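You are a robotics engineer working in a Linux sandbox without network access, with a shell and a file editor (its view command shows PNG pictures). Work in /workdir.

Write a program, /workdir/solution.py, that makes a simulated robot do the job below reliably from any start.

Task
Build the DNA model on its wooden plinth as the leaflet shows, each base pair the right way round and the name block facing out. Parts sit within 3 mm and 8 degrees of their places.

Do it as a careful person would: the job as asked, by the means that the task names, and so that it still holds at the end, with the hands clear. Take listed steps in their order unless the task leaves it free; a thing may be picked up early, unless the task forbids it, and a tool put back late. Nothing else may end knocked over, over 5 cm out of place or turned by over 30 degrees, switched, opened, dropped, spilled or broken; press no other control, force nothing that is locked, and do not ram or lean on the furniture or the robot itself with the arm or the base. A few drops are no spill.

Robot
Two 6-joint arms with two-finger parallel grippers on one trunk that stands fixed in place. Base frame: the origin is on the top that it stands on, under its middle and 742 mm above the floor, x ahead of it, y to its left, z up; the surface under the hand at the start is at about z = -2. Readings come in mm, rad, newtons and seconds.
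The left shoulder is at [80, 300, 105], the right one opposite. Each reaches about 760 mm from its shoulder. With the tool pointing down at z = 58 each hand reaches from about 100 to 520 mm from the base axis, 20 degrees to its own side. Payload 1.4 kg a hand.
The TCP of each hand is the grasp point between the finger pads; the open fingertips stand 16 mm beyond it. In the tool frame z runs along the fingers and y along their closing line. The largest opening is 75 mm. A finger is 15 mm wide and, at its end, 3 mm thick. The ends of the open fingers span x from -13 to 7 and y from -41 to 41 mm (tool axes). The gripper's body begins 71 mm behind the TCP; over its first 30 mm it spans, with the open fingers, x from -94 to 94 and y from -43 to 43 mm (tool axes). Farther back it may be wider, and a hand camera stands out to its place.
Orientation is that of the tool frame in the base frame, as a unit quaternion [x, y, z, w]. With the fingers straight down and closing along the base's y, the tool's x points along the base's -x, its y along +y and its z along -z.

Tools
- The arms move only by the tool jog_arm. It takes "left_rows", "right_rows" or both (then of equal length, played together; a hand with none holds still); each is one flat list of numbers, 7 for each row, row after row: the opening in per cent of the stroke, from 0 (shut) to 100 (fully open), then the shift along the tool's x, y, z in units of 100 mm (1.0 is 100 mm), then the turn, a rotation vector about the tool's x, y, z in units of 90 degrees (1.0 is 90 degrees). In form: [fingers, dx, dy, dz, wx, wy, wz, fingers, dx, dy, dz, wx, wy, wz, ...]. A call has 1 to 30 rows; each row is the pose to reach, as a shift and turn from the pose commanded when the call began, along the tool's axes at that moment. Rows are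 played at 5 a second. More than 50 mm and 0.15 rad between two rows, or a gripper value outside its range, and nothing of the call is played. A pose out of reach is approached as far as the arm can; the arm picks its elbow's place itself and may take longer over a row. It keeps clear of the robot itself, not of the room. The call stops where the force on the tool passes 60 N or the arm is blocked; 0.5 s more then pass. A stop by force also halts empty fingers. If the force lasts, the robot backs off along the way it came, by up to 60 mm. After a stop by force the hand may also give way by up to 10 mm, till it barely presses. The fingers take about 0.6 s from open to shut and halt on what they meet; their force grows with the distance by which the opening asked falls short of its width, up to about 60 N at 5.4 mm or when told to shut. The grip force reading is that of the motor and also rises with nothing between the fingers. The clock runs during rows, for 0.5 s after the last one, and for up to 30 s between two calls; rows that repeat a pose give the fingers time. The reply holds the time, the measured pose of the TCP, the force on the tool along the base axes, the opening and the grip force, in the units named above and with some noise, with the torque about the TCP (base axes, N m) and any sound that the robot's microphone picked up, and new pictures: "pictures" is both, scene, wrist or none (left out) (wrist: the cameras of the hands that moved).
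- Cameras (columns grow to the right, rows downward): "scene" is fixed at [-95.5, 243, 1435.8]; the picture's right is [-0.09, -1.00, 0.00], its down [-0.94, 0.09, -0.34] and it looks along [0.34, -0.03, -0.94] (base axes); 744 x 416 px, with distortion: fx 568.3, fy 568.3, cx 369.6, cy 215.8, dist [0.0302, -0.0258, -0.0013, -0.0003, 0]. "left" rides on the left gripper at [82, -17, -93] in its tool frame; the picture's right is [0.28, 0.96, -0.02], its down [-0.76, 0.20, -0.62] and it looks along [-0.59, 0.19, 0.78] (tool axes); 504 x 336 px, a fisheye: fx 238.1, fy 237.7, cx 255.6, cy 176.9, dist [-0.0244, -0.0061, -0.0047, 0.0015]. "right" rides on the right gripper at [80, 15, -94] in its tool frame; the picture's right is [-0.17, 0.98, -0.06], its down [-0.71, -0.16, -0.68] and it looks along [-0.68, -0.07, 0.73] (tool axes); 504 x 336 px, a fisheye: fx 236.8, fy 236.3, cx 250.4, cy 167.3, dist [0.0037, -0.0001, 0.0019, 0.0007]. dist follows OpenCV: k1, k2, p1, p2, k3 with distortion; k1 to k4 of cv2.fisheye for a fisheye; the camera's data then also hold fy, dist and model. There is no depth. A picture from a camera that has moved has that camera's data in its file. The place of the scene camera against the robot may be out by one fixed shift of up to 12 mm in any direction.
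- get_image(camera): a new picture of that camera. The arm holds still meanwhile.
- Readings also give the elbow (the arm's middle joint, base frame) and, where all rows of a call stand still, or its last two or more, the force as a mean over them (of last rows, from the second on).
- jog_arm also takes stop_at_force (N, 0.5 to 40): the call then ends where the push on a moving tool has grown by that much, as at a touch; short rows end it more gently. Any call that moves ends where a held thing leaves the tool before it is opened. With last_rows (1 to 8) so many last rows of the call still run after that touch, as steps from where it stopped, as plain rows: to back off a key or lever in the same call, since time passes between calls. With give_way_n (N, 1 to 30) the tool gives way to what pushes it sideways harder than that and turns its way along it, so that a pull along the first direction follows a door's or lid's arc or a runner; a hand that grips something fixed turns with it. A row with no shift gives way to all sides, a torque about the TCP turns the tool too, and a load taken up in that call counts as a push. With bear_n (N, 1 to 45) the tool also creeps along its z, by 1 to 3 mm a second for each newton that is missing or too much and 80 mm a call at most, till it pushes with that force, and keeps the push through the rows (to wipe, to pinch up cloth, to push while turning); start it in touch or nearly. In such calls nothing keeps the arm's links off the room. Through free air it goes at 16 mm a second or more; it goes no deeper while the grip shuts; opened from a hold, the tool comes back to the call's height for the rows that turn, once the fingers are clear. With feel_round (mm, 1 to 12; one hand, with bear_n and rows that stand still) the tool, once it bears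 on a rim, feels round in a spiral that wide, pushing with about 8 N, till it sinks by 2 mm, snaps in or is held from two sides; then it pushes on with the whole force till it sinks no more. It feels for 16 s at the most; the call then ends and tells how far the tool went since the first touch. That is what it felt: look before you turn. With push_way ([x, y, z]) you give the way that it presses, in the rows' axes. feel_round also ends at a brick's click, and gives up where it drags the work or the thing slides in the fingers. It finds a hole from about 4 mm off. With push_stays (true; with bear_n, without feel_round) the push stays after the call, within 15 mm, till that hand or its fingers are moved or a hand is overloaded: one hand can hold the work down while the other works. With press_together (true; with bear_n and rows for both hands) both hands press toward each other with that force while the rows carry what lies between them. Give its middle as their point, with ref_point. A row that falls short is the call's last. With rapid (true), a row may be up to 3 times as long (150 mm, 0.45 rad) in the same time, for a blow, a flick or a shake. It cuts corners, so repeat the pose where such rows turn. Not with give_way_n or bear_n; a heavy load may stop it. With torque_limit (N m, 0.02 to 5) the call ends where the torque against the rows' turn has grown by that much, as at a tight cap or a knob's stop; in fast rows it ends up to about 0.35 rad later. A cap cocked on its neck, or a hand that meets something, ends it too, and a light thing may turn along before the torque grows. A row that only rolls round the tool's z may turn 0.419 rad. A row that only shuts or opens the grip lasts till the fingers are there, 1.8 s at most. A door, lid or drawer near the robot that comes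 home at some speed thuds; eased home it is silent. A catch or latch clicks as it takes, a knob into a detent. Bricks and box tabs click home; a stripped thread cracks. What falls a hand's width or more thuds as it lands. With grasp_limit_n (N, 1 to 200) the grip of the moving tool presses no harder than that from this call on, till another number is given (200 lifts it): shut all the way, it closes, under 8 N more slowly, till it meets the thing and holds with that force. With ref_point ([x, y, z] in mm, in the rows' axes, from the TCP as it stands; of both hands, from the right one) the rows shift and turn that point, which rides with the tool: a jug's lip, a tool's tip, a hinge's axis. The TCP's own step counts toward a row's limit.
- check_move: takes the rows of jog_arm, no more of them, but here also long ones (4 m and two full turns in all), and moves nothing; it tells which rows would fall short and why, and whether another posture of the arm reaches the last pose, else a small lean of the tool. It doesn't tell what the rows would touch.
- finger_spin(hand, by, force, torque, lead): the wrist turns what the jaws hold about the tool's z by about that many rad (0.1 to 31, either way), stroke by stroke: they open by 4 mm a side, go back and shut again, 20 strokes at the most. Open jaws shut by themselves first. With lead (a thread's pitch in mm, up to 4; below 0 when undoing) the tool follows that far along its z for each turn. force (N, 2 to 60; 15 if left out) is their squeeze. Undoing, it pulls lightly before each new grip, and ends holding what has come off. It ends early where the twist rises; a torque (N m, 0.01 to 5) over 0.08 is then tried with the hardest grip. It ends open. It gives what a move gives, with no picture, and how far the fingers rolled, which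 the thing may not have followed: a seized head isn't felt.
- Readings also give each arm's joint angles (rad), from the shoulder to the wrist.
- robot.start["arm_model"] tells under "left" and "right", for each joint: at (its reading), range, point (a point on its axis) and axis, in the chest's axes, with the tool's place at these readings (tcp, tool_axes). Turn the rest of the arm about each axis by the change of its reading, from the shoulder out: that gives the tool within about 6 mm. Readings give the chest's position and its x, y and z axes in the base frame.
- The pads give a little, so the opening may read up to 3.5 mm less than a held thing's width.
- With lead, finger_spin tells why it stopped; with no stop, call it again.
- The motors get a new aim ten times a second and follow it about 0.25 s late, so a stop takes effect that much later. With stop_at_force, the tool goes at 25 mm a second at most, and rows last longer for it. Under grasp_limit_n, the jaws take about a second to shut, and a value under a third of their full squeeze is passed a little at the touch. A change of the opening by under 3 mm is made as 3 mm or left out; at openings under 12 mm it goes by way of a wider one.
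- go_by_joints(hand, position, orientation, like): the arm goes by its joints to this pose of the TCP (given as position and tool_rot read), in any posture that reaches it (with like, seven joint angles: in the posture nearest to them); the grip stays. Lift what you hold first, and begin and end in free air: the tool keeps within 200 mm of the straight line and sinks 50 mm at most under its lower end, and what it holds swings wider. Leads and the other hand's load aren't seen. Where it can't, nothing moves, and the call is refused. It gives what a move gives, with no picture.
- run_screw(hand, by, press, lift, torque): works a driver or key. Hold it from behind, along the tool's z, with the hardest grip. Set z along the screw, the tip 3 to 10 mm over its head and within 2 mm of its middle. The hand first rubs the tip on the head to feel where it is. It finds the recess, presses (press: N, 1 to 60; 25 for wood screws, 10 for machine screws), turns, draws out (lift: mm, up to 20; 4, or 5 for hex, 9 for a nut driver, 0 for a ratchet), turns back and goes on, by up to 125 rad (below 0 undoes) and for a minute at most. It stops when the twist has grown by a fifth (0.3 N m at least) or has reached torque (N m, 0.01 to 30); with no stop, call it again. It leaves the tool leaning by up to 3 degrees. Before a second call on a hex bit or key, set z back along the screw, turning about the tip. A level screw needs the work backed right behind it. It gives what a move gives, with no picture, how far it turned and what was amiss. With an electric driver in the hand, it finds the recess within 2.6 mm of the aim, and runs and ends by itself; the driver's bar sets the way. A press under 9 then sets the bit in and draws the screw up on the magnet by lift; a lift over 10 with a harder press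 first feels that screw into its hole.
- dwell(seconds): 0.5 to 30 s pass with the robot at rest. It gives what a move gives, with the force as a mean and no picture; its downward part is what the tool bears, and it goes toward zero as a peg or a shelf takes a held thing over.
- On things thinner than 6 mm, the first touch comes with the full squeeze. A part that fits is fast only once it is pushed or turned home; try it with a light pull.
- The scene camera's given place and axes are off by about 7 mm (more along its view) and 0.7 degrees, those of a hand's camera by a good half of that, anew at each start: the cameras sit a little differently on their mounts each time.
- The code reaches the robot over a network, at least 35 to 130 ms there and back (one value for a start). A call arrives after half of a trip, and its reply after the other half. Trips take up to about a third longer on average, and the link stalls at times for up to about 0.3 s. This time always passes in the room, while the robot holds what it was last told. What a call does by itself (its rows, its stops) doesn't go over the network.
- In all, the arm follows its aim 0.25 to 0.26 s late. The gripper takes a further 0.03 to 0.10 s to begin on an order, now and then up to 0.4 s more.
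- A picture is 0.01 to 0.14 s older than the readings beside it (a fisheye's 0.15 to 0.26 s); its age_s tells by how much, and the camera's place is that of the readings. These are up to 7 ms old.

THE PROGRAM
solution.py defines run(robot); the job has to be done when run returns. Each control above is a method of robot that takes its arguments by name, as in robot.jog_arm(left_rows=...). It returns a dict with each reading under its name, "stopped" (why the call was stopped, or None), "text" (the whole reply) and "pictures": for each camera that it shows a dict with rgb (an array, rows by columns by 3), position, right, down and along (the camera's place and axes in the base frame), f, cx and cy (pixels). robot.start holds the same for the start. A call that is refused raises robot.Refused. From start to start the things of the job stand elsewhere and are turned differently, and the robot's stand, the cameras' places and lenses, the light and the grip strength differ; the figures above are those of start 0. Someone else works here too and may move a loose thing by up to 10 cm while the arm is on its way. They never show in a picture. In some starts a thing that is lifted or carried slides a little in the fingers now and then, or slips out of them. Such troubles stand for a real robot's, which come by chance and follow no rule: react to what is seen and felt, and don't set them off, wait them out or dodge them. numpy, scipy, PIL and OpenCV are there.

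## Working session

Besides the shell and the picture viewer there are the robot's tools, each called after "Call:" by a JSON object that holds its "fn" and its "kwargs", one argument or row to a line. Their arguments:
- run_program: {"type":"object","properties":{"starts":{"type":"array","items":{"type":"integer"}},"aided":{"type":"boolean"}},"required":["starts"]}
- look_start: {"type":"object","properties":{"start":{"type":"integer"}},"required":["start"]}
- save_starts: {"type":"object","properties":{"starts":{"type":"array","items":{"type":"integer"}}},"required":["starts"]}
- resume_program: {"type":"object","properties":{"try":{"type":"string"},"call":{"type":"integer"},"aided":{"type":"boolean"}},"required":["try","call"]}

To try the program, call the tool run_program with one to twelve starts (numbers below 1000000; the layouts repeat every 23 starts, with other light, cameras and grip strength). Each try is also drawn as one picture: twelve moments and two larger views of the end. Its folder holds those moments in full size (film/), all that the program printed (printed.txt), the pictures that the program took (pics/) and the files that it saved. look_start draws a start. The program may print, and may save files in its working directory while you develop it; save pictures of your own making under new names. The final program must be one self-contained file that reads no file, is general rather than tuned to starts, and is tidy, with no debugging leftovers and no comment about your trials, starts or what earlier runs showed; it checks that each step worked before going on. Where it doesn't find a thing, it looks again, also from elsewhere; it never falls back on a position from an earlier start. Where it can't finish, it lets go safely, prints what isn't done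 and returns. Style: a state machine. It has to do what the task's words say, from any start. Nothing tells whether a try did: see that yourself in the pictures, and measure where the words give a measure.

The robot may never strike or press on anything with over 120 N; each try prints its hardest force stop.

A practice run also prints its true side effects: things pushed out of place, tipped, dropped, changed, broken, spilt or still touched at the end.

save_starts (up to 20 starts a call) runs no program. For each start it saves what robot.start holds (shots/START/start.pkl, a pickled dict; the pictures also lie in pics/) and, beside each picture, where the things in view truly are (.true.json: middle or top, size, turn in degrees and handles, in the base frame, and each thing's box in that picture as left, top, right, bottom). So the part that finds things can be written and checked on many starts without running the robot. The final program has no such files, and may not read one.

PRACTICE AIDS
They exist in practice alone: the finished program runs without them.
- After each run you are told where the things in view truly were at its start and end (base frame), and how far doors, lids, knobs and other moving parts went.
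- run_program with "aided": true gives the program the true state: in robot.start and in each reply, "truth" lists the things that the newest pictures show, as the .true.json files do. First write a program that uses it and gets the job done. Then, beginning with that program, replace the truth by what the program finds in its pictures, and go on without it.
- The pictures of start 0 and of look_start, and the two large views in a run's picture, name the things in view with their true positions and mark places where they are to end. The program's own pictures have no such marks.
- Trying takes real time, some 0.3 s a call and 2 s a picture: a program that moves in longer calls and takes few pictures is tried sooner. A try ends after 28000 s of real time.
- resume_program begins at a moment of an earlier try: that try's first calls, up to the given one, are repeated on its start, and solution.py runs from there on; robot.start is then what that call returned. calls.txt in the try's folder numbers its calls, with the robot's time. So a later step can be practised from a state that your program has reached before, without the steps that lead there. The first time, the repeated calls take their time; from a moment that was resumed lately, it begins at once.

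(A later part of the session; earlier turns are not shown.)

```bash
cd /workdir && cat src/i_look.py
```

```text
# ---------------------------------------------------------------------------
# Bringing the belief up to date with a picture
# ---------------------------------------------------------------------------


class Look:
    """Fits what is known to one picture, finds what is new in it and drops what has gone."""

    FARTHEST = 520.0

    def __init__(self, world, hand, data):
        self.world, self.hand, self.belief = world, hand, world.belief
        self.picture = Picture(data)
        hand.white = self.picture.balance(hand.camera.pose(), hand.white)
        self.masks = colour_masks(self.picture.rgb)
        self.fits, self.misfits = {}, {}
        for finger in hand.fingers:
            if finger.sightings < 8 and hand.arm.gap > 30:
                self.track(finger)
        self.track_parts(3.0)
        if self.is_bewildered():
            self.belief.loosen(hand.jaws, 5 * hand.WOBBLE)
            self.track_parts(12.0)
        self.discover(PLINTH)
        if world.sought:
            self.discount_known_colours()
        for kind in KINDS[1:]:
            self.discover(kind)
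        self.track_parts(8.0)
        for part in [part for part in self.misfits if part in world.parts and self.is_gone(part)]:
            world.lose(part)
        for part in world.parts:
            if part in self.fits and part.parent is world.table and not part.top_known:
                self.find_top(part)
        self.read, self.seen_scene = hand.arm.read, self.scene()[1]

    def camera(self):
        """Where the picture was taken from, by all that is known now."""
        return self.hand.chain(self.read)[0] @ self.hand.camera.local

    def sample(self, places, grounds=(TABLE,)):
        """How well each of a grid of places is seen against one of these grounds, and its colour."""
        materials = self.picture.materials(self.seen_scene, 4)
        free = sum(cv2.erode(np.float32(materials == ground), np.ones((3, 3), np.uint8)) for ground in grounds)
        seen = apply(inverse(self.camera()), places).astype(np.float32)
        pixels = self.picture.pixels(seen).astype(np.float32)
        weight = cv2.remap(free, pixels / 4 - 0.5, None, cv2.INTER_NEAREST)
        return weight * np.minimum(1.0, 400 / np.linalg.norm(seen, axis=-1)) ** 2, self.picture.sample(pixels)

    def size_of(self, body):
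        return 1.0 if body in self.hand.fingers else self.world.size

    def scene(self):
        """The bodies that may show, and their entries for tracing."""
        back = inverse(self.hand.camera.pose())
        bodies = self.hand.fingers + self.world.parts
        return bodies, [(body.shape, back @ body.pose(), self.size_of(body)) for body in bodies]

    def expect(self, body, size, local=np.eye(4)):
        """The pose in the camera at which a model of that size covers the body, and its Jacobian."""
        place = body.pose() @ local
        T = inverse(self.hand.camera.pose()) @ place
        jacobian = adjoint(inverse(place)) @ (body.jacobian() - self.hand.camera.jacobian())
        if body not in self.hand.fingers:
            T[:3, 3] *= size / self.world.size
            jacobian[:3] *= size / self.world.size
            jacobian[:3, self.world.scale.slot[0]] = -T[:3, 3] @ T[:3, :3] / self.world.size
        return T, jacobian

    def doubt(self, body, local=np.eye(4)):
        T, jacobian = self.expect(body, self.size_of(body), local)
        return T, jacobian @ self.belief.covariance @ jacobian.T

    def blur(self, T, covariance):
        """By how many pixels a body's expected place in the picture may be off."""
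        sight = unit(T[:3, 3] @ T[:3, :3])
        across = np.trace(covariance[:3, :3]) - sight @ covariance[:3, :3] @ sight
        mm = np.sqrt(across / 2 + 600 * np.trace(covariance[3:, 3:]))
        return mm * self.picture.focal[0] / np.linalg.norm(T[:3, 3])

    def take(self, body, fit):
        self.belief.absorb(lambda: self.expect(body, fit.size), fit.pose, fit.information, fit.pull)
        self.fits[body] = fit
        body.sightings += 1

    def track(self, body):
        T, covariance = self.doubt(body)
        bodies, scene = self.scene()
        setting = self.picture, scene, bodies.index(body), self.hand.camera.pose()[2, :3]
        fit = Fit(*setting, covariance, hunt=self.blur(T, covariance) > 2.0)
        pale, held = body.shape is BLOCK.shape, body is self.world.load_of(self.hand)
        # The held block hardly shows against its frame, whose edges could pass for a slide in the fingers.
        least, least_slid = (0.33, 0.72) if pale and held else (0.45, 0.45) if pale or held else (0.58, 0.58)
        if body is self.world.handled:
            leeway = self.world.leeway(body, 3, 5)
            slid = Fit(*setting, covariance + leeway, hunt=True)
            if slid.quality > max(fit.quality + 0.08, least_slid):
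                DEBUG("slid", body.kind.name, fit.quality, slid.quality, to_twist(inverse(T) @ slid.pose))
                self.belief.widen(body, leeway)
                fit, covariance = slid, covariance + leeway
        drift = to_twist(inverse(T) @ fit.pose)
        if fit.quality >= least and drift @ np.linalg.solve(covariance, drift) < 40:
            self.take(body, fit)
        else:
            self.misfits[body] = fit

    def track_parts(self, most_blur):
        eye = self.hand.camera.pose()[:3, 3]
        for part in sorted(self.world.parts, key=lambda p: np.linalg.norm(p.pose()[:3, 3] - eye)):
            T, covariance = self.doubt(part)
            if (part not in self.fits and part.parent is not self.world.other(self.hand).jaws
                    and np.linalg.norm(T[:3, 3]) < self.FARTHEST
                    and self.picture.inside(self.picture.pixels(T[:3, 3]), -20)
                    and (part is self.world.handled or self.blur(T, covariance) < most_blur)):
                self.track(part)

    def evidence(self, part):
        """How much of the picture speaks for the part being where it is believed, less what speaks against."""
        fit = self.fits.get(part) or self.misfits.get(part)
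        return (fit.quality - 0.45) * fit.count if fit else 0.0

    def is_bewildered(self):
        """Whether so little fits that it is the hand which is not where it is believed to be."""
        fitting, unfitting = (sum(fit.count for body, fit in fits.items() if body.parent is not self.hand.jaws)
                              for fits in (self.fits, self.misfits))
        return unfitting > 100 + 2 * fitting

    def backdrop(self, kind=None):
        """The scene's entries that can be relied on while looking for a part of this kind."""
        def is_sure(body):
            if kind is PLINTH and body.parent is self.world.plinth:
                body = body.parent
            return body in self.fits or body.parent is not self.world.table

        return [entry for body, entry in zip(*self.scene()) if is_sure(body)]

    def shown(self, part, points):
        """The pixels of points of a part, and whether the part should show there."""
        bodies, scene = self.scene()
        seen = apply(scene[bodies.index(part)][1], points * self.world.size)
        pixels = self.picture.pixels(seen)
        return pixels, self.picture.inside(pixels) & (trace(scene, unit(seen))[1] == bodies.index(part))

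    def is_gone(self, part):
        """Whether bare table shows where a loose part should be."""
        if part in self.fits or part.parent is not self.world.table or part.kind is PLINTH:
            return False
        if part.kind is BLOCK:
            return self.misfits[part].count > 110 and self.misfits[part].quality < 0.3
        pixels, shown = self.shown(part, part.shape.spots)
        column, row = pixels[shown].round().astype(int).T
        return shown.mean() > 0.5 and self.masks[TABLE][row, column].mean() > 0.65

    def find_top(self, pair):
        """Tells a pair's top, where that shows plainly, by the white letter on its shorter base."""
        eye = apply(inverse(pair.pose()), self.hand.camera.pose()[:3, 3])
        patch = np.mgrid[-33:-20, -6:7, 0:1].reshape(3, -1).T + UP * PAIR_HEIGHT * (eye[2] > 0)
        pixels, shown = self.shown(pair, patch)
        contrast = self.picture.sample(pixels[None])[0, :, 0 if pair.kind is PAIR_GC else 2].std()
        lettered, blank = contrast > 0.12, contrast < 0.06 and np.linalg.norm(eye) < 340
        if shown.all() and abs(unit(eye)[2]) > 0.45 and (lettered or blank):
            pair.top_known = True
            if lettered != (eye[2] > 0):
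                DEBUG("face down", contrast, eye)
                self.world.turn_over(pair, turn(x=np.pi))

    def discount_known_colours(self):
        """Makes a colour count for little wherever a known body would show it."""
        painted = PAINT[self.picture.materials(self.backdrop(), 3)].astype(np.float32)
        for material, mask in colour_masks(cv2.resize(painted, tuple(self.picture.size))).items():
            if material != TABLE:
                known = cv2.dilate(mask.astype(np.uint8), np.ones((5, 5), np.uint8))
                self.masks[material] = self.masks[material] * (1 - 0.7 * known)

    def agreement(self, shape, places, swell=1.0):
        """For each pose, the share of the shape's spots that the picture shows in their colour."""
        spots = (shape.spots + (swell - 1) * (shape.spots - shape.spots.mean(0))) * self.world.size
        pixels = self.picture.pixels(apply(inverse(self.hand.camera.pose()) @ places, spots))
        column, row = pixels.round().astype(int).clip(0, self.picture.size - 1).transpose(2, 0, 1)
        framed = self.picture.inside(pixels, 0)
        shares = [np.where(framed, self.masks[material][row, column], 0.3)[:, shape.spot_materials == material].mean(1)
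                  for material in np.unique(shape.spot_materials)]
        return np.mean(shares, axis=0)

    def patches(self, kind, level):
        """For each patch of colour that no known body explains: which point of a part it would be, and its ray."""
        for material, anchor, least_area, most_area in kind.patches:
            mask = cv2.morphologyEx(self.masks[material].astype(np.uint8), cv2.MORPH_OPEN,
                                    np.ones((3, 3), np.uint8))
            _, numbers, stats, middles = cv2.connectedComponentsWithStats(mask)
            for number in 1 + np.argsort(-stats[1:, cv2.CC_STAT_AREA]):
                camera, size = self.hand.camera.pose(), self.world.size
                ray = camera[:3, :3] @ self.picture.rays(middles[number])
                far = (level + anchor[2] * size - camera[2, 3]) / ray[2]
                area = stats[number, cv2.CC_STAT_AREA] * (far / self.picture.focal[0]) ** 2
                place = (camera[:3, 3] + far * ray)[:2]
                borne = level < self.world.floor + PLINTH_TOP or np.linalg.norm(place - self.world.peak()[:2]) < 90
                if not (0 < far < self.FARTHEST and ray[2] < -0.3 and least_area < area < most_area
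                        and borne and self.world.is_open([place])[0]):
                    continue
                pixels = np.argwhere(numbers == number)[:, ::-1]
                behind = trace(self.backdrop(kind), self.picture.rays(pixels[::1 + len(pixels) // 40]))[3]
                if np.mean(behind == material if self.may_be_astray(kind) else behind != TABLE) <= 0.4:
                    yield np.multiply(anchor, size), ray

    def may_be_astray(self, kind):
        return kind in self.world.sought and kind is not PLINTH

    def resting(self, kind, turns, anchor, ray, levels):
        """The poses of a part that is turned so, rests on these levels and has its anchor on the ray."""
        eye, beads = self.hand.camera.pose()[:3, 3], kind.shape.beads(6) * self.world.size
        heights = levels - (turns[:, 2] @ (beads[:, :3] - anchor).T - beads[:, 3]).min(1)
        return poses(turns, eye + np.outer((heights - eye[2]) / ray[2], ray) - turns @ anchor)

    def fit_standing(self, kind, anchor, ray):
        options = self.resting(kind, about(2, np.arange(0, 360, 4) * DEG), anchor, ray, self.world.floor)
        shares = self.agreement(kind.shape, options)
        if shares.max() <= 0.4:
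            return None
        guess = options[sum(np.roll(shares, k) for k in range(-2, 3)).argmax()]
        return self.fit_plinth(guess) if kind is PLINTH else self.fit_new(kind, guess, 3, 0.1 if kind is CAP else 4)

    def fit_tumbled(self, kind, anchor, ray, level):
        """Tries a part in all attitudes: first its colours, for each roll about its length, then its edges."""
        chance, guesses = np.random.default_rng(0), []
        for roll in np.arange(-45, 91 if kind in PAIRS else 271, 45) * DEG:
            tries = chance.normal((0, 0, roll, 0), (9, 0.45, 0.2, 14), (1500, 4))
            for reach in (1.0, 0.6, 0.3, 0.0):
                turns = about(2, tries[:, 0]) @ about(1, tries[:, 1]) @ about(0, tries[:, 2])
                options = self.resting(kind, turns, anchor, ray, level + np.abs(tries[:, 3]))
                options[:, :3, 3] += chance.normal(0, 1.5, (len(tries), 3))
                shares = self.agreement(kind.shape, options) - 0.4 * self.agreement(kind.shape, options, 1.3)
                tries = np.repeat(tries[np.argsort(-shares)[:12]], 25, axis=0)
                tries += reach * chance.normal(0, (0.06, 0.12, 0.15, 5), tries.shape)
            guesses.append((shares.max(), options[shares.argmax()]))
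        guesses = sorted(guesses, key=lambda guess: -guess[0])[:4]
        return max((self.fit_freely(kind, guess) for share, guess in guesses if share > 0.35),
                   key=Fit.merit, default=None)

    def fit_freely(self, kind, guess):
        camera, scene, fits = self.hand.camera.pose(), self.backdrop(kind), []
        T = inverse(camera) @ guess
        for leeway in (1.0, 0.5):
            sight = np.r_[unit(T[:3, 3] @ T[:3, :3]), 0, 0, 0]
            loose = leeway ** 2 * (np.diag(spread(2, (12, 5, 5)) ** 2) + np.outer(sight, sight) * 8 ** 2)
            fits.append(Fit(self.picture, scene + [(kind.shape, T, self.world.size)], len(scene),
                            camera[2, :3], loose, hunt=True))
            T = fits[-1].pose
        return max(fits, key=Fit.merit)

    def fit_new(self, kind, guess, mm, degrees):
        T, covariance = self.doubt(self.world.table, inverse(self.world.table.pose()) @ guess)
        sight = unit(T[:3, 3] @ T[:3, :3])
        loose = np.diag(spread((mm, mm, 0.3), (0.2, 0.2, degrees)) ** 2)
        loose[3:5, 3:5] += covariance[3:5, 3:5]
        loose[:3, :3] += np.outer(sight, sight) * covariance[2, 2] / sight[2] ** 2
        riders = [part for part in self.world.parts if kind is PLINTH and part.parent is self.world.plinth]
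        scene = self.backdrop(kind) + [(part.shape, T @ part.local, self.world.size) for part in riders]
        return Fit(self.picture, scene + [(kind.shape, T, self.world.size)], len(scene),
                   self.hand.camera.pose()[2, :3], loose, hunt=True)

    def fit_plinth(self, guess):
        """Finds the square slab, then its quarter turn; None where the picture does not tell that."""
        for leeway in ((14, 8), (1, 1)):
            fits = [self.fit_new(PLINTH, guess @ turn(z=k * np.pi / 2), *leeway) for k in range(4)]
            slab = self.hand.camera.pose() @ max(fits, key=lambda fit: fit.quality).pose
            guess = shift(*slab[:3, 3]) @ turn(z=yaw_of(slab))
        fits = [fit for fit in fits if fit.merit() > max(map(Fit.merit, fits)) - 20]
        if self.world.plinth:
            believed = self.doubt(self.world.plinth)[0]
            return min(fits, key=lambda fit: abs(yaw_of(inverse(believed) @ fit.pose)))
        return fits[0] if len(fits) == 1 else None

    def discover(self, kind):
        """Finds parts that stand on the table; one that is missed may also lie tumbled, even on the model."""
        floor, top = self.world.floor, self.world.peak()[2] - RISE
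        for level in (floor, top) if self.may_be_astray(kind) and top > floor else (floor,):
            for anchor, ray in self.patches(kind, level):
                fit = self.fit_standing(kind, anchor, ray)
                if fit and (fit.quality < 0.8 or fit.count < (120 if kind is PLINTH else 20)):
                    fit = None
                tumbled = self.may_be_astray(kind) and self.fit_tumbled(kind, anchor, ray, level)
                if tumbled and tumbled.count > 50 and tumbled.quality > (fit.quality + 0.06 if fit else 0.75):
                    self.admit(kind, tumbled, astray=True)
                elif fit:
                    self.admit(kind, fit)

    def admit(self, kind, fit, astray=False):
        """Takes a fit for the known part that it matches, or else for a new one."""
        options = []
        for part in self.world.loose(kind):
            T, jacobian = self.expect(part, fit.size)
            yaw = yaw_of(inverse(T) @ fit.pose)
            turned = fit.turned(wrap(yaw, kind.symmetry) - yaw)
            drift = to_twist(inverse(T) @ turned.pose)
            covariance = jacobian @ self.belief.covariance @ jacobian.T + turned.covariance
            options.append((drift @ np.linalg.solve(covariance, drift), np.linalg.norm(drift[:3]),
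                            part, turned))
        if options and min(options, key=lambda o: o[0])[0] < 40:
            _, _, part, turned = min(options, key=lambda o: o[0])
            if part not in self.fits:
                self.take(part, turned)
            return
        for _, distance, part, _ in options:
            if distance < 25:
                if part in self.fits:
                    return
                if kind is not PLINTH:
                    self.world.lose(part)
        self.take(self.world.add(kind, self.hand.camera.pose() @ fit.pose, astray), fit)
        if kind is PLINTH:
            # One view, maybe of a corner only, is too little to build on.
            self.belief.loosen(self.world.plinth, NUDGED)
```

```bash
cd /workdir && cat src/n_machine.py
```

```text
# ---------------------------------------------------------------------------
# The state machine
# ---------------------------------------------------------------------------


class Builder:
    """Each state is a method that does one thing, checks it and returns the next state."""

    MOST_SETBACKS, MOST_SEARCHES, MOST_MOVES = 10, 14, 90
    # The first views of the table: each hand's bearing, radius, height and lean.
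    SWEEP = ((35, 300, 200, 16), (-35, 300, 200, 16), (-50, 170, 160, 4), (0, 170, 160, 4), (50, 170, 160, 4))
    # The forces, in N, that are tried on the cap one after the other.
    PRESSES = (26, 35, 45, 53, 53)

    def __init__(self, robot):
        # A fit without a solution, or an empty choice of postures, counts as a setback too.
        self.troubles = (Setback, robot.Refused, ValueError, cv2.error)
        self.body = Body(robot)
        self.world = self.body.world
        self.planner = Planner(self.world)
        self.steps = leaflet_steps(STRAND)
        self.move, self.no_block_at, self.model_in_doubt = None, [], False
        self.setbacks = self.searches = self.moves = self.presses = 0

    def run(self):
        state = self.survey
        while state:
            try:
                state = state()
            except self.troubles as trouble:
                print("Setback:", trouble)
                DEBUG(traceback.format_exc()) if not isinstance(trouble, Setback) else 0
                self.setbacks += 1
                state = self.recover if self.setbacks <= self.MOST_SETBACKS + 4 else self.finish

    # -- Finding things ------------------------------------------------------

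    def survey(self):
        """Both hands look over the table from high up, and from other bearings while the leaflet does not show."""
        body, world = self.body, self.world
        for hand in body.hands:
            hand.arm.get_in_step()
        for width in (1.0, 0.6, 0.3):
            for bearing, *view in self.SWEEP:
                ways = {hand: hand.arm.paced([hand.overview(width * bearing, *view)], 38) for hand in body.hands}
                body.perform({hand: [(posture, FULL_GAP) for posture in ways[hand]] for hand in ways}, look=True)
            *world.leaflet, score = find_leaflet(world, body.looks)
            if score > 0.14:
                break
        for look in body.looks:
            world.curiosity *= 1 - 0.7 * body.view_merits(look.hand, look.camera()[None], self.cells(), UP, 330)[0]
        self.look_for_block(body.looks)
        return self.choose

    def cells(self):
        return np.c_[self.world.cells, np.full(len(self.world.cells), self.world.floor)]

    def look_for_block(self, looks):
        world = self.world
        if BLOCK in world.fallen:
            looks, guesses = looks[-1:], fallen_block_guesses(world, looks[-1])
        else:
            guesses = [guess for guess in block_guesses(world, looks, 6)
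                       if all(np.linalg.norm(guess[0][:2, 3] - place) > 8 for place in self.no_block_at)]
        place = find_block(world, looks, guesses)
        if place is not None:
            block = world.add(BLOCK, place, astray=BLOCK in world.fallen)
            doubt = spread(3, 3) if BLOCK in world.fallen else spread((2.5, 2.5, 0.1), (0.1, 0.1, 3))
            world.belief.forget(block, doubt)

    def missing(self):
        """The kinds of which fewer loose parts are known than the open steps need."""
        wanted = [PLINTH] + [step.kind for step in self.steps if not step.part]
        return [kind for kind in KINDS if len(self.world.loose(kind)) < wanted.count(kind)]

    def search(self):
        """One more look at the table, where a missing part is most likely."""
        self.searches += 1
        self.world.curiosity *= 1 - 0.7 * self.body.view(self.cells(), UP, self.world.curiosity, 330)
        if BLOCK in self.missing():
            self.look_for_block(self.body.looks[-1 - min(self.searches, 3):])
        return self.choose

    def find_front(self):
        """Finds the name on the block, and takes the block's pose so that it stands upright on the -y side."""
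        body, world = self.body, self.world
        block = world.handled = world.loose(BLOCK)[0]
        for _ in range(3):
            # Its long edges fit wherever it is along its length.
            world.belief.loosen(block, spread((6, 0, 0), 0))
            normals = np.outer((-1, 1), block.pose()[:3, 1])
            body.view(world.middle_of(block) + 8 * normals, normals, np.array([1, not block.turn_known]), 190)
            side, way = lettering(body.looks[-1], block) if body.sees(block) else (0, None)
            if way is not None:
                back_to_front = (way != 0) == (side > 0)
                # A blank side will do, unless the other one seemed blank too.
                block.turn_known = way != 0 or not (back_to_front and block.turn_known)
                if back_to_front:
                    block.put(block.parent, block.local @ turn(z=np.pi), spread((1, 1, 0.1), (0.1, 0.1, 1)))
                if way < 0:
                    world.turn_over(block, turn(y=np.pi))
            if way or block not in world.parts:
                break
        if not block.turn_known:
            self.no_block_at.append(block.pose()[:2, 3])
            self.give_up_on(block)
        return self.choose

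    def study(self):
        """A closer look at a part of which it is not yet sure how it lies."""
        part = self.world.handled
        part.studies += 1
        self.body.view_anew(part)
        self.confirm(part)
        return self.choose

    def confirm(self, part):
        """Makes sure that a part is where it is believed to be, if need be by looking from elsewhere."""
        for _ in range(2):
            if part in self.world.parts and not self.body.sees(part):
                self.body.view_anew(part)
        if not self.body.sees(part):
            self.give_up_on(part)

    def lose(self, part):
        self.searches = 0
        if part in self.world.parts:
            self.world.lose(part)

    def give_up_on(self, part):
        self.lose(part)
        raise Setback("the %s is not where it was" % part.kind.name)

    # -- Deciding ------------------------------------------------------------

    def choose(self):
        """Decides on the next move toward the first open step of the leaflet."""
        world, planner, self.move = self.world, self.planner, None
        step = next((step for step in self.steps if not step.part), None)
        if self.setbacks > self.MOST_SETBACKS or self.moves > self.MOST_MOVES:
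            return self.finish
        if step is None or self.model_in_doubt:
            return self.inspect
        parts, world.sought = world.loose(step.kind), set(self.missing())
        needed_now = not (parts and world.plinth)
        if world.sought and self.searches < (self.MOST_SEARCHES if needed_now else 3):
            return self.search
        if needed_now:
            print("The %s was not found." % (step.kind if world.plinth else PLINTH).name)
            return self.finish
        if step.kind is BLOCK and not parts[0].turn_known:
            return self.find_front
        for part in filter(world.is_astray, world.parts):
            world.handled = part
            if not part.studies:
                return self.study
            self.move = planner.rescue(part)
            if self.move:
                return self.approach
        parts = [part for part in parts if not world.is_astray(part)]
        if not parts:
            raise Setback("no hand can get at the fallen %s" % step.kind.name)
        seated = [part for part in parts if part.parent is world.plinth]
        if step.snug and any(part.turn_known for part in seated):
            return self.bring_thumb
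        hemmed = planner.hemmed_in()
        urgent = seated or [part for part in parts if part in hemmed]
        self.move = planner.supply(step, urgent) if urgent else None
        if step.under and step.under.under:
            for part in hemmed:
                self.move = self.move or (planner.clear_away(part) if part.relays < 2 else None)
        self.move = self.move or planner.supply(step, parts)
        for part in parts:
            self.move = self.move or planner.rescue(part)
        if not self.move:
            raise Setback("no hand can bring %s to its place" % step.name)
        world.handled = self.move.part
        return self.approach if world.handled.top_known or world.handled.studies > 3 else self.study

    # -- Taking a part -------------------------------------------------------

    def approach(self):
        """Brings the open jaws down around the part, by sight."""
        body, move = self.body, self.move
        hand, part = move.hand, move.part
        body.make_way_for(hand)
        self.moves += 1
        hover, low = hand.reach(np.array([shift(*PICK_HOVER * move.way) @ part.pose(), part.pose()]), move.grip)[0]
        if not body.set_out(hand, hover, move.width + JAW_PLAY, look=True, onward=[low]):
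            hand.troubles.append(hand.bound_for)
            return self.choose
        for tolerance in (0.0, 2.0, 2.2, 2.5, 3.2):
            if not body.sees(part):
                self.give_up_on(part)
            off = (hand.jaws.pose() @ inverse(move.grip) - part.pose())[:3, 3]
            DEBUG("approach", off)
            short = off @ move.way
            if np.linalg.norm(off - short * move.way) < 1.4 * tolerance and abs(short) < tolerance:
                return self.grasp
            way = [shift(*share * short * move.way) @ part.pose() for share in (0.8, 0.1, 0.0)]
            body.glide(hand, way, move.grip, 6, look=True)
        raise Setback("the jaws do not get around the %s" % part.kind.name)

    def holds(self):
        return abs(self.move.hand.arm.gap + 1 - self.move.width) < 3.5

    def grasp(self):
        """Shuts the jaws, checks the width between them and lifts."""
        move = self.move
        hand, part = move.hand, move.part
        tips = shift(z=14)
        miss = to_twist(inverse(hand.jaws.pose() @ tips) @ part.pose() @ move.grip @ tips)
        self.body.set_jaws(hand, 0.0)
        if not self.holds():
            if part.parent is self.world.table:
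                # It may lie otherwise than it seemed.
                self.lose(part)
            raise Setback("the jaws did not shut on the %s" % part.kind.name)
        # The pads centre the part and square it with themselves.
        in_jaws = tips @ from_twist(miss * (1, 0, 1, 0, 1, 0)) @ inverse(move.squared @ tips)
        part.put(hand.jaws, in_jaws @ turn(z=move.twin_turn), spread(0.7, 0.7))
        rescued = move.step is None and move.spot is None
        self.body.rise(hand, PICK_HOVER, move.way, look=rescued)
        if rescued:
            return self.seek_refuge
        return self.carry if part.turn_known else self.find_slot

    def seek_refuge(self):
        """Picks a spot in the open for the held part, to start afresh with it from there."""
        move = self.move
        self.check_load()
        move.step, move.spot, move.way = None, self.planner.refuge(move.hand, move.part), UP
        if move.part.kind is BLOCK:
            # Its name may not have shown where it lay.
            move.part.turn_known = False
        return self.carry

    def find_slot(self):
        """Shows the cap's underside to the other hand's camera, to learn how its slot lies."""
        hand, cap = self.move.hand, self.move.part
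        for _ in range(4):
            self.body.present(hand, cap)
            yaw, match = slot_in(self.body.looks[-1], cap)
            DEBUG("slot", yaw / DEG, match)
            self.body.make_way_for(hand)
            if match > 0.6:
                cap.put(hand.jaws, cap.local @ turn(z=yaw), spread(0.7, 0.7))
                self.move.spot, cap.turn_known = self.move.spot @ turn(z=yaw), True
                return self.carry
        raise Setback("the slot in the cap does not show")

    # -- Putting it in its place ---------------------------------------------

    def goal(self):
        step = self.move.step
        return seat_of(self.world, step) @ shift(z=step.snug * self.world.size) if step else self.move.spot

    def entry(self):
        return self.move.step.entry * self.world.size

    def offset(self):
        """The twist from the goal to the part."""
        off = to_twist(inverse(self.goal()) @ self.move.part.pose())
        off[5] = wrap(off[5], self.move.part.kind.fit_symmetry)
        return off

    def check_load(self):
        if not self.holds():
            raise Setback("the %s has slipped out of the fingers" % self.move.part.kind.name)

    def model(self):
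        return [self.world.plinth] + [step.part for step in self.steps if step.part]

    def sees_seat(self):
        return any(map(self.body.sees, self.model()[-2:]))

    def steer(self, offsets, step, look=False, touching=False):
        """Takes the held part through poses relative to its goal."""
        if touching:
            self.world.jolt(1.0)
        self.body.glide(self.move.hand, [self.goal() @ T for T in offsets], inverse(self.move.part.local),
                        step, look, touching)

    def carry(self):
        """Takes the part over its goal, and checks that both are as expected."""
        body, move = self.body, self.move
        height = self.entry() + SEAT_HOVER if move.step else PICK_HOVER
        for higher in (0, 10, 20):
            posture, lean = move.hand.reach(shift(z=height + higher) @ self.goal(), inverse(move.part.local))
            if lean == np.inf:
                raise Setback("the %s cannot be put down with this grip" % move.part.kind.name)
            body.travel(move.hand, posture, look=True)
            self.check_load()
            if np.linalg.norm((move.part.pose() - self.goal())[:2, 3]) > 12:
                continue
            if not move.step:
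                return self.set_down
            if not self.sees_seat():
                self.world.belief.loosen(self.world.plinth, NUDGED)
            elif body.sees(move.part):
                return self.align
        self.model_in_doubt = not self.sees_seat()
        raise Setback("the %s and its place do not show as they should" % move.part.kind.name)

    def set_down(self):
        """Stands the part on the table, to be taken again."""
        body, world, move = self.body, self.world, self.move
        hand, part = move.hand, move.part
        if Room(world, hand).clearance(carried(move.spot[None], part.shape.beads(8) * world.size), 5)[0] < 5:
            raise Setback("the spot for the %s is no longer free" % part.kind.name)
        body.glide(hand, [shift(z=z) @ move.spot for z in (6, 2, -1.5)], inverse(part.local), 5)
        if is_flat(inverse(world.table.pose()) @ move.spot):
            part.relays += 1
            part.put(world.table, shift(*part.pose()[:2, 3]) @ turn(z=yaw_of(part.pose())),
                     spread((1, 1, 0.1), (0.1, 0.1, 1.5)))
            self.let_go()
        else:
            # It settles as it will, and has to be found anew.
            body.set_jaws(hand, move.width + JAW_PLAY)
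            self.lose(part)
            body.rise(hand, 2 * PICK_HOVER, unit(0.2 * UP - hand.jaws.pose()[:3, 2]), look=True)
        return self.choose

    def align(self):
        """Centres the part just above its seat, by sight."""
        tolerance = 0.5 if self.move.part.kind is BLOCK else 0.9
        for gap in (3.5, 2.5, 2.0, 2.0):
            self.steer([shift(z=self.entry() + gap)], 4, look=True)
            self.check_load()
            off = self.offset()
            DEBUG("align", off)
            miss = np.abs(off[[0, 1, 5]] / (1, 1, 1.2 * DEG)).max() if self.body.sees(self.move.part) else np.inf
            if miss < tolerance:
                break
        if miss > 5:
            raise Setback("the %s does not come to hang over its seat" % self.move.part.kind.name)
        return self.insert

    def insert(self):
        """Lowers the part with a light push, and eases it about where it catches."""
        move = self.move
        # Every further attempt comes down a little differently.
        miss = from_twist(self.body.chance.normal(0, spread((0.4, 0.4, 0), (0, 0, 1))) * min(move.attempts, 2))
        move.attempts += 1
        if move.part.kind is CAP:
            # The cap's shadow on its seat would pass for a slide in the fingers.
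            self.world.handled = None
        self.steer([miss @ shift(z=self.entry() + 1), miss @ shift(z=self.entry() - 4)], 1.5)
        catches = 0
        for _ in range(8):
            height = self.offset()[2]
            aim = max(height - 7, -3.0)
            self.steer([shift(z=aim)], 2, look=aim < -2, touching=True)
            DEBUG("insert", aim, self.offset())
            if self.offset()[2] < 1.3 and aim < -2:
                return self.release
            if self.offset()[2] > height - 2:
                catches += 1
                if catches > 2:
                    break
                angles = np.arange(10) * np.pi / 4
                circle = [shift(1.8 * catches * np.cos(a), 1.8 * catches * np.sin(a), aim + 2)
                          @ turn(z=1.5 * catches * DEG * np.sin(1.5 * a)) for a in angles]
                self.steer(circle + [shift(z=aim + 2)], 4, look=True, touching=True)
        if move.step.snug or self.offset()[2] < 0.62 * self.entry():
            # What has entered its seat may drop home; a snug part may have bound, and would lift its seat.
            return self.release
        self.steer([shift(z=self.entry() + 8)], 3, look=True, touching=True)
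        if move.attempts >= 4:
            raise Setback("%s does not go home" % move.step.name)
        return self.align

    def let_go(self):
        self.body.set_jaws(self.move.hand, self.move.width + JAW_PLAY)
        self.body.rise(self.move.hand, PICK_HOVER - 6, look=True)
        self.confirm(self.move.part)

    def sits(self):
        off = self.offset()
        return np.abs(off[:3]).max() < 2.0 and np.linalg.norm(off[3:]) < 5 * DEG

    def release(self):
        """Lets go, and checks from above that the part sits in its place."""
        step, part, plinth = self.move.step, self.move.part, self.world.plinth
        part.put(plinth, inverse(plinth.pose()) @ self.goal(),
                 spread((0.7, 0.7, 0.5 + step.snug / 4), (0.4, 0.4, 1.2)))
        self.let_go()
        DEBUG("released", self.offset(), part.local[:2, 3])
        if step.snug:
            return self.bring_thumb
        if not self.sits():
            self.body.view_anew(part)
            DEBUG("released", self.offset(), "second look")
        if not self.sits():
            raise Setback("%s does not sit right" % step.name)
        return self.tick_off

    def bring_thumb(self):
        """Brings a level hand over the cap, to press it as a thumb would: that cannot buckle the helix."""
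        cap = next(cap for cap in self.world.loose(CAP) if cap.parent is self.world.plinth)
        move = self.move = self.planner.thumb(self.steps[-1], cap, max(self.PRESSES))
        self.body.make_way_for(move.hand)
        self.body.travel(move.hand, move.hand.reach(self.world.top_of(cap, PICK_HOVER), move.grip)[0], 0.0, look=True)
        return self.press

    def press(self):
        """Presses the cap, harder each time, and sees from the side how far it has gone."""
        body, world, move = self.body, self.world, self.move
        hand, cap = move.hand, move.part
        force = self.PRESSES[min(self.presses, len(self.PRESSES) - 1)] - 4
        body.glide(hand, [world.top_of(cap, 8)], move.grip, 5, look=True)
        body.glide(hand, [world.top_of(cap)], move.grip, 2)
        body.push(hand, (1, 2, 3, 4))
        off = (hand.jaws.pose() @ inverse(move.grip) - world.top_of(cap))[:3, 3]
        DEBUG("thumb on", off, hand.arm.force)
        bears = np.abs(off[:2]).max() < 4 and off[2] > -7
        body.push(hand, np.r_[np.linspace(2, force, 13), force, np.linspace(force, -4, 13)] if bears else (-2, -4))
        world.belief.loosen(cap, spread((0.3, 0.3, 3), 0.3))
        body.glide(hand, [world.top_of(cap, 20)], move.grip, 6, look=True)
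        height = to_twist(inverse(seat_of(world, move.step)) @ cap.pose())[2]
        DEBUG("insert", height)
        self.presses += bears
        last = self.presses >= len(self.PRESSES)
        if not body.sees(cap):
            self.confirm(cap)
            raise Setback("the cap's gap does not show")
        if not bears:
            raise Setback("the finger does not come to lie on the cap")
        if height < (2.6 if last else 1.3):
            return self.tick_off
        if height > move.step.snug + 1.5 and self.presses > 1:
            cap.turn_known, self.presses = False, 0
            raise Setback("the cap's slot does not take the peg")
        return self.finish if last else self.press

    def tick_off(self):
        self.move.step.part, self.move.part.built_in = self.move.part, True
        self.setbacks = self.searches = 0
        return self.choose

    # -- Setbacks and the end ------------------------------------------------

    def recover(self):
        """Gets the hand into free air; what it still holds is stood on the table to start afresh."""
        move, world = self.move, self.world
        if move is None:
            return self.search if world.leaflet else self.survey
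        hand, part = move.hand, move.part
        hand.troubles.append(hand.bound_for)
        if world.load_of(hand) and self.holds():
            self.body.rise(hand, 20, move.way, look=True)
            return self.seek_refuge
        if world.load_of(hand):
            if move.step and np.linalg.norm(self.offset()[:2]) < 4:
                # It slipped out right over its seat, and may have fallen into it.
                return self.release
            self.lose(part)
        self.move = None
        self.body.set_jaws(hand, move.width + JAW_PLAY)
        self.body.rise(hand, PICK_HOVER, move.way, look=True)
        return self.choose

    def inspect(self):
        """Looks at the model from two sides. Steps whose parts have come off it are open again."""
        body, world = self.body, self.world
        world.jolt(3.0 if self.model_in_doubt else 0.5)
        evidence = dict.fromkeys(self.model(), 0.0)
        around = about(2, np.arange(0, 360, 30) * DEG) @ unit(np.array([2, 0, 1]))
        points = np.repeat([world.top_of(part)[:3, 3] for part in evidence], len(around), axis=0)
        weights = np.ones(len(points))
        for _ in range(2):
            weights *= 1 - body.view(points, np.resize(around, points.shape), weights, 280)
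            for part in evidence:
                evidence[part] += body.looks[-1].evidence(part)
        DEBUG("inspect", np.round(list(evidence.values())).astype(int).tolist())
        self.model_in_doubt = max(evidence.values()) <= 0
        if self.model_in_doubt:
            raise Setback("the plinth is not where it was")
        for step in [step for step in reversed(self.steps) if step.part]:
            if evidence[step.part] > -10:
                break
            world.lose(step.part)
            step.part, self.presses = None, 0
        return self.finish if self.steps[-1].part else self.choose

    def faults(self):
        """What is not as the leaflet shows it."""
        for step in self.steps:
            if not step.part:
                yield "%s is not in" % step.name
                continue
            off = to_twist(inverse(sized(step.place, self.world.size)) @ step.part.local)
            mm, degrees = np.linalg.norm(off[:3]), np.linalg.norm(off[3:]) / DEG
            DEBUG("final", step.name, off) if mm > 1.5 or degrees > 3 else 0
            if mm > 3 or degrees > 8:
                yield "%s sits %.1f mm and %.0f degrees off" % (step.name, mm, degrees)

    def finish(self):
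        """Puts down what is still held, takes the hands clear and tells what is not done."""
        try:
            for hand in filter(self.world.load_of, self.body.hands):
                self.body.put_down_here(hand)
            self.body.make_way_for(None)
        except self.troubles as trouble:
            print("The hands stay where they are:", trouble)
        faults = list(self.faults())
        print("Not done: %s." % "; ".join(faults) if faults else "The model is built.")


def run(robot):
    Builder(robot).run()
```

```bash
cd /workdir && cat src/h_world.py
```

```text
# ---------------------------------------------------------------------------
# What is believed about the parts and about the arms' errors
# ---------------------------------------------------------------------------


def spread(mm, degrees):
    """Standard deviations of a twist."""
    return np.r_[np.broadcast_to(mm, 3), np.broadcast_to(degrees, 3) * DEG]


LYING_ANYWHERE = spread((30, 30, 0.1), (0.1, 0.1, 20))
NUDGED = spread((4, 4, 0), (0, 0, 2))


def is_flat(T):
    """Whether a pose over the table is that of a part standing on it."""
    return tilt_of(T) < 6 * DEG and T[2, 3] < 4


class Belief:
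    """One Kalman filter over all that is estimated; each member owns a slice of its state."""

    def __init__(self):
        self.covariance, self.members = np.zeros((0, 0)), []

    def add(self, member, deviations):
        count = len(self.covariance)
        member.slot = np.arange(count, count + len(deviations))
        self.covariance = np.pad(self.covariance, (0, len(deviations)))
        self.members.append(member)
        self.loosen(member, deviations)

    def remove(self, member):
        self.members.remove(member)
        self.covariance = np.delete(np.delete(self.covariance, member.slot, 0), member.slot, 1)
        for other in self.members:
            other.slot = other.slot - len(member.slot) * (other.slot > member.slot[0])

    def loosen(self, member, deviations):
        self.covariance[member.slot, member.slot] += np.square(deviations)

    def widen(self, member, covariance):
        self.covariance[np.ix_(member.slot, member.slot)] += covariance

    def forget(self, member, deviations):
        self.covariance[member.slot] = self.covariance[:, member.slot] = 0.0
        self.loosen(member, deviations)

    def absorb(self, predict, measured, information, pull=0.0):
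        """Takes in a measured pose; predict gives the expected one and its Jacobian."""
        done = np.zeros(len(self.covariance))
        for _ in range(3):
            expected, jacobian = predict()
            cross = self.covariance @ jacobian.T
            gain = cross @ np.linalg.inv(np.eye(6) + information @ jacobian @ cross)
            surprise = to_twist(inverse(expected) @ measured) + jacobian @ done
            step = gain @ (pull + information @ surprise) - done
            for member in self.members:
                member.correct(step[member.slot])
            done += step
        self.covariance -= gain @ information @ cross.T
        self.covariance = (self.covariance + self.covariance.T) / 2


class Numbers:
    """Plain estimated numbers."""

    def __init__(self, belief, values, deviations):
        self.values = np.array(values, float)
        belief.add(self, deviations)

    def correct(self, step):
        self.values += step


class Frame:
    """An estimated pose relative to a parent frame."""

    def __init__(self, belief, parent, local, deviations):
        self.belief, self.parent, self.local = belief, parent, local
        self.slide = np.eye(4)
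        belief.add(self, deviations)

    def correct(self, step):
        self.local = self.local @ from_twist(step)

    def pose(self):
        return (self.parent.pose() if self.parent else np.eye(4)) @ self.slide @ self.local

    def jacobian(self):
        """How the frame's twist, about the base's origin and axes, depends on the state."""
        jacobian = self.parent.jacobian() if self.parent else np.zeros((6, len(self.belief.covariance)))
        jacobian[:, self.slot] = adjoint(self.pose())
        return jacobian

    def located(self):
        """The pose, and how a twist about the frame's own axes depends on the state."""
        return self.pose(), adjoint(inverse(self.pose())) @ self.jacobian()

    def put(self, parent, local, deviations):
        self.parent, self.local = parent, local
        self.belief.forget(self, deviations)


class Linkage(Numbers):
    """An arm's true end: its joints read with offsets, have backlash and sag under load."""

    def __init__(self, belief, kin):
        self.kin = kin
        self.foot = Frame(belief, None, shift(*kin.base), spread((12, 6, 5), (0.4, 1, 0.4)))
        offsets, sag = (0.4, 0.6, 0.6, 3, 2, 2), (0, 0.4, 0.3, 0.6, 0, 0)
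        backlash = (0.15, 0.05, 0.05, 0.05, 0.05, 0.05)
        super().__init__(belief, np.zeros(18), np.array(offsets + backlash + sag) * DEG)
        self.read, self.heading = np.zeros(6), np.zeros(6)

    def _levers(self, read):
        points = self.kin.chain(read)[1][..., :2]
        reach = np.linalg.norm(points[..., 4:5, :] - points, axis=-1)
        return reach * (0, 1 / 400, 1 / 250, 1 / 74, 0, 0)

    def errors(self, read, heading=0.0):
        """What has to be added to the joints' readings."""
        offsets, backlash, sag = self.values.reshape(3, 6)
        return offsets + backlash * heading + sag * self._levers(read)

    def mounting(self):
        return self.foot.pose() @ shift(*-self.kin.base)

    def pose(self):
        return self.mounting() @ self.kin.tool(self.read + self.errors(self.read, self.heading))

    def jacobian(self):
        by_joint = self.kin.jacobian(self.read + self.errors(self.read, self.heading), np.zeros(3))
        jacobian = self.foot.jacobian()
        by_joint = adjoint(self.mounting()) @ by_joint
        jacobian[:, self.slot] = np.hstack([by_joint, by_joint * self.heading,
                                            by_joint * self._levers(self.read)])
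        return jacobian


class Hand:
    """Where an arm's jaws, fingers and camera truly are."""

    WOBBLE = spread(0.45, 0.13)

    def __init__(self, belief, arm, start_picture):
        self.belief, self.arm = belief, arm
        self.linkage = Linkage(belief, arm.kin)
        self.flange = Frame(belief, self.linkage, np.eye(4), spread(1.5, 0.7))
        self.jaws = Frame(belief, self.flange, np.eye(4), self.WOBBLE)
        mount = inverse(arm.tool) @ start_picture.read_pose
        self.camera = Frame(belief, self.jaws, mount, spread(4, 0.35))
        self.fingers = [Frame(belief, self.jaws, np.eye(4), spread(0.25, 0.25)) for _ in FINGERS]
        for finger, side in zip(self.fingers, FINGERS):
            finger.shape, finger.sightings = FINGERS[side], 0
        # Whatever the joints' errors, the TCP is read to some millimetres in front of the arm.
        ahead = shift(*arm.kin.base) @ shift(340) @ DOWN
        self.linkage.read = arm.kin.solve(ahead)[0]
        belief.absorb(self.flange.located, ahead, np.diag(spread(3, 90) ** -2))
        self.rest = self.overview(np.sign(arm.kin.base[1]) * 50, 170, 160, 4)
        self.bound_for, self.troubles, self.white = arm.tool, [], np.full(3, 170.0)
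        self.follow()

    def overview(self, bearing, radius, height, lean):
        """A posture that holds the hand high over the table; the angles are in degrees."""
        kin = self.arm.kin
        T = shift(*kin.base[:2]) @ turn(z=bearing * DEG) @ shift(radius, 0, height) @ turn(y=-lean * DEG)
        return kin.solve(T @ DOWN)[0].clip(kin.low + 0.04, kin.high - 0.04)

    def follow(self):
        """Takes over the arm's latest readings. An error beyond the usual wobble lasts over short moves."""
        error = to_twist(self.jaws.local) * np.exp(-np.sum((self.arm.read - self.linkage.read) ** 2))
        error *= (np.abs(error) > 4 * self.WOBBLE).any()
        self.jaws.put(self.flange, from_twist(error), self.WOBBLE + 0.3 * np.abs(error))
        self.linkage.read, self.linkage.heading = self.arm.read, self.arm.lag / Arm.STICKING
        for finger, side in zip(self.fingers, FINGERS):
            finger.slide = shift(y=side * self.arm.gap / 2)

    def posture_for(self, T):
        """The readings at which the jaws have these poses, and the slack to the arm's limits."""
        kin = self.arm.kin
        true, short = kin.solve(inverse(self.linkage.mounting()) @ T @ inverse(self.flange.local))
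        read = true - self.linkage.errors(true - self.linkage.errors(true))
        # An outward shift of the foot stands for errors in the joints, so it adds nothing to the reach.
        outward = about(2, true[..., 0])[..., 0] @ (self.linkage.foot.local[:3, 3] - kin.base)
        least_bend = np.sqrt(0.15 ** 2 + 8 * outward.clip(0) / kin.links[1:3, 2].sum())
        return read, np.minimum(kin.slack(read), read[..., 2] - least_bend - short / 100)

    def reach(self, places, grips):
        """Postures for gripping things at these places, and how far they must lean to be in reach."""
        places, grips = (T[..., None, :, :] for T in np.broadcast_arrays(places, grips))
        leans = np.r_[-10:-4:2, -4:6:0.5, 6:26:2] * DEG
        swing = about(2, self.arm.kin.solve(places @ grips)[0][..., 0])
        R = swing @ about(1, -leans) @ swing.swapaxes(-1, -2) @ places[..., :3, :3]
        postures, slack = self.posture_for(poses(R, places[..., :3, 3]) @ grips)
        best = (np.minimum(slack, 0.04) - 0.2 * np.abs(leans)).argmax(-1)[..., None]
        in_reach = np.take_along_axis(slack, best, -1)[..., 0] >= 0.03
        return (np.take_along_axis(postures, best[..., None], -2)[..., 0, :],
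                np.where(in_reach, np.abs(leans[best[..., 0]]), np.inf))

    def bad_luck(self, jaws):
        """For poses of the jaws: about how often things have gone wrong on the way to such a pose."""
        return sum(np.exp(-(((jaws - T) / (0.7, 0.7, 0.7, 40)) ** 2).sum((-2, -1))) for T in self.troubles)

    def chain(self, read):
        """The jaws' poses and the joints' places and axes at these readings."""
        T, points, axes = self.arm.kin.chain(read + self.linkage.errors(read))
        mounting = self.linkage.mounting()
        return mounting @ T @ self.flange.local, apply(mounting, points), axes


class Part(Frame):
    """One piece of the kit."""

    def __init__(self, belief, kind, parent, local):
        super().__init__(belief, parent, local, LYING_ANYWHERE)
        self.kind, self.shape = kind, kind.shape
        self.sightings = self.studies = self.relays = 0
        self.built_in, self.turn_known = False, kind.symmetry == kind.fit_symmetry
        self.top_known = kind not in PAIRS


class World:
    """The table, the parts found so far and the hands."""

    def __init__(self, arms, start):
        self.belief = Belief()
        self.scale = Numbers(self.belief, [1.0], [0.05])
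        self.table = Frame(self.belief, None, shift(z=-4), spread((0, 0, 5), 0))
        self.hands = [Hand(self.belief, arm, Picture(start["pictures"][arm.side])) for arm in arms]
        self.parts, self.leaflet, self.handled = [], None, None
        self.sought, self.fallen = set(), set()
        self.on_table = [(0.0, 0.0)]
        cells = np.mgrid[30:720:30, -840:841:30].reshape(2, -1).T
        self.cells = cells[self.is_open(cells)]
        self.curiosity = np.ones(len(self.cells))

    @property
    def size(self):
        return self.scale.values[0]

    @property
    def floor(self):
        return self.table.local[2, 3]

    @property
    def plinth(self):
        return next(iter(self.loose(PLINTH)), None)

    def loose(self, kind):
        return [part for part in self.parts if part.kind is kind and not part.built_in]

    def other(self, hand):
        return self.hands[1 - self.hands.index(hand)]

    def load_of(self, hand):
        return next((part for part in self.parts if part.parent is hand.jaws), None)

    def middle_of(self, part):
        return apply(part.pose(), part.shape.spots.mean(0) * self.size)

    def peak(self):
        """The top of the helix as far as it is built."""
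        return max((self.top_of(part)[:3, 3] for part in self.parts
                    if part.parent is self.plinth and part.kind is not BLOCK),
                   key=lambda top: top[2], default=-99 * UP)

    def top_of(self, part, above=0.0):
        return shift(*apply(part.pose(), UP * (part.shape.high[2] * self.size + above)))

    def is_astray(self, part):
        """Whether a loose part is tipped, or lies on another thing."""
        return part.parent is self.table and not is_flat(part.local)

    def leeway(self, part, mm, degrees):
        """The covariance of a slide of this size, in the ways that the part is free to go."""
        shifts, turns = np.ones(3), np.ones(3)
        if part.parent is self.table:
            shifts[2] = turns[:2] = 1.0 if self.is_astray(part) else 0.02
        elif part.parent is not self.plinth:
            shifts[1] = turns[::2] = 0.2
        axes = adjoint(inverse(pose(part.local)))
        return axes * spread(mm * shifts, degrees * turns) ** 2 @ axes.T

    def jolt(self, strength):
        """Allows for the plinth having slid, and the parts on it having shifted in their play."""
        self.belief.loosen(self.plinth, strength * spread((0.4, 0.4, 0), (0, 0, 0.3)))
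        for part in self.parts:
            if part.built_in:
                self.belief.loosen(part, strength * spread((1, 1, 0.1), (0.3, 0.3, 1)) * part.local[2, 3] / 300)

    def is_open(self, places):
        """Whether a part could lie at these places (x, y): near an arm, but not in its foot."""
        reach = cdist(places, [hand.arm.kin.base[:2] for hand in self.hands]).min(1)
        return (reach > 85) & (reach < 720) & (np.linalg.norm(places, axis=1) > 80)

    def is_table(self, places):
        """Whether these places (x, y) lie between things that have been seen on the table."""
        edges = ConvexHull(self.on_table).equations
        return (places @ edges[:, :2].T + edges[:, 2]).max(1) < -10

    def add(self, kind, T, astray=False):
        local = shift(*T[:2, 3]) @ turn(z=yaw_of(T))
        self.on_table += list(apply(local, kind.shape.beads(40)[:, :3])[:, :2])
        if kind is PLINTH and self.plinth:
            self.plinth.put(self.table, local, LYING_ANYWHERE)
            return self.plinth
        self.parts.append(Part(self.belief, kind, self.table, local))
        if astray:
            self.parts[-1].put(self.table, inverse(self.table.pose()) @ T, spread(30, 20))
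        return self.parts[-1]

    def turn_over(self, part, half_turn):
        """Takes a part to lie the other way up than was thought."""
        part.put(part.parent, part.local @ shift(z=part.shape.high[2] * self.size) @ half_turn, spread(2, 2))

    def lose(self, part):
        """Forgets a part that is not where it was; it is most likely near there."""
        self.curiosity += 10 * np.exp(-((self.cells - part.pose()[:2, 3]) ** 2).sum(1) / 130 ** 2)
        self.sought.add(part.kind)
        if part.parent is not self.table:
            self.fallen.add(part.kind)
        self.parts.remove(part)
        self.belief.remove(part)
        if part is self.handled:
            self.handled = None
```

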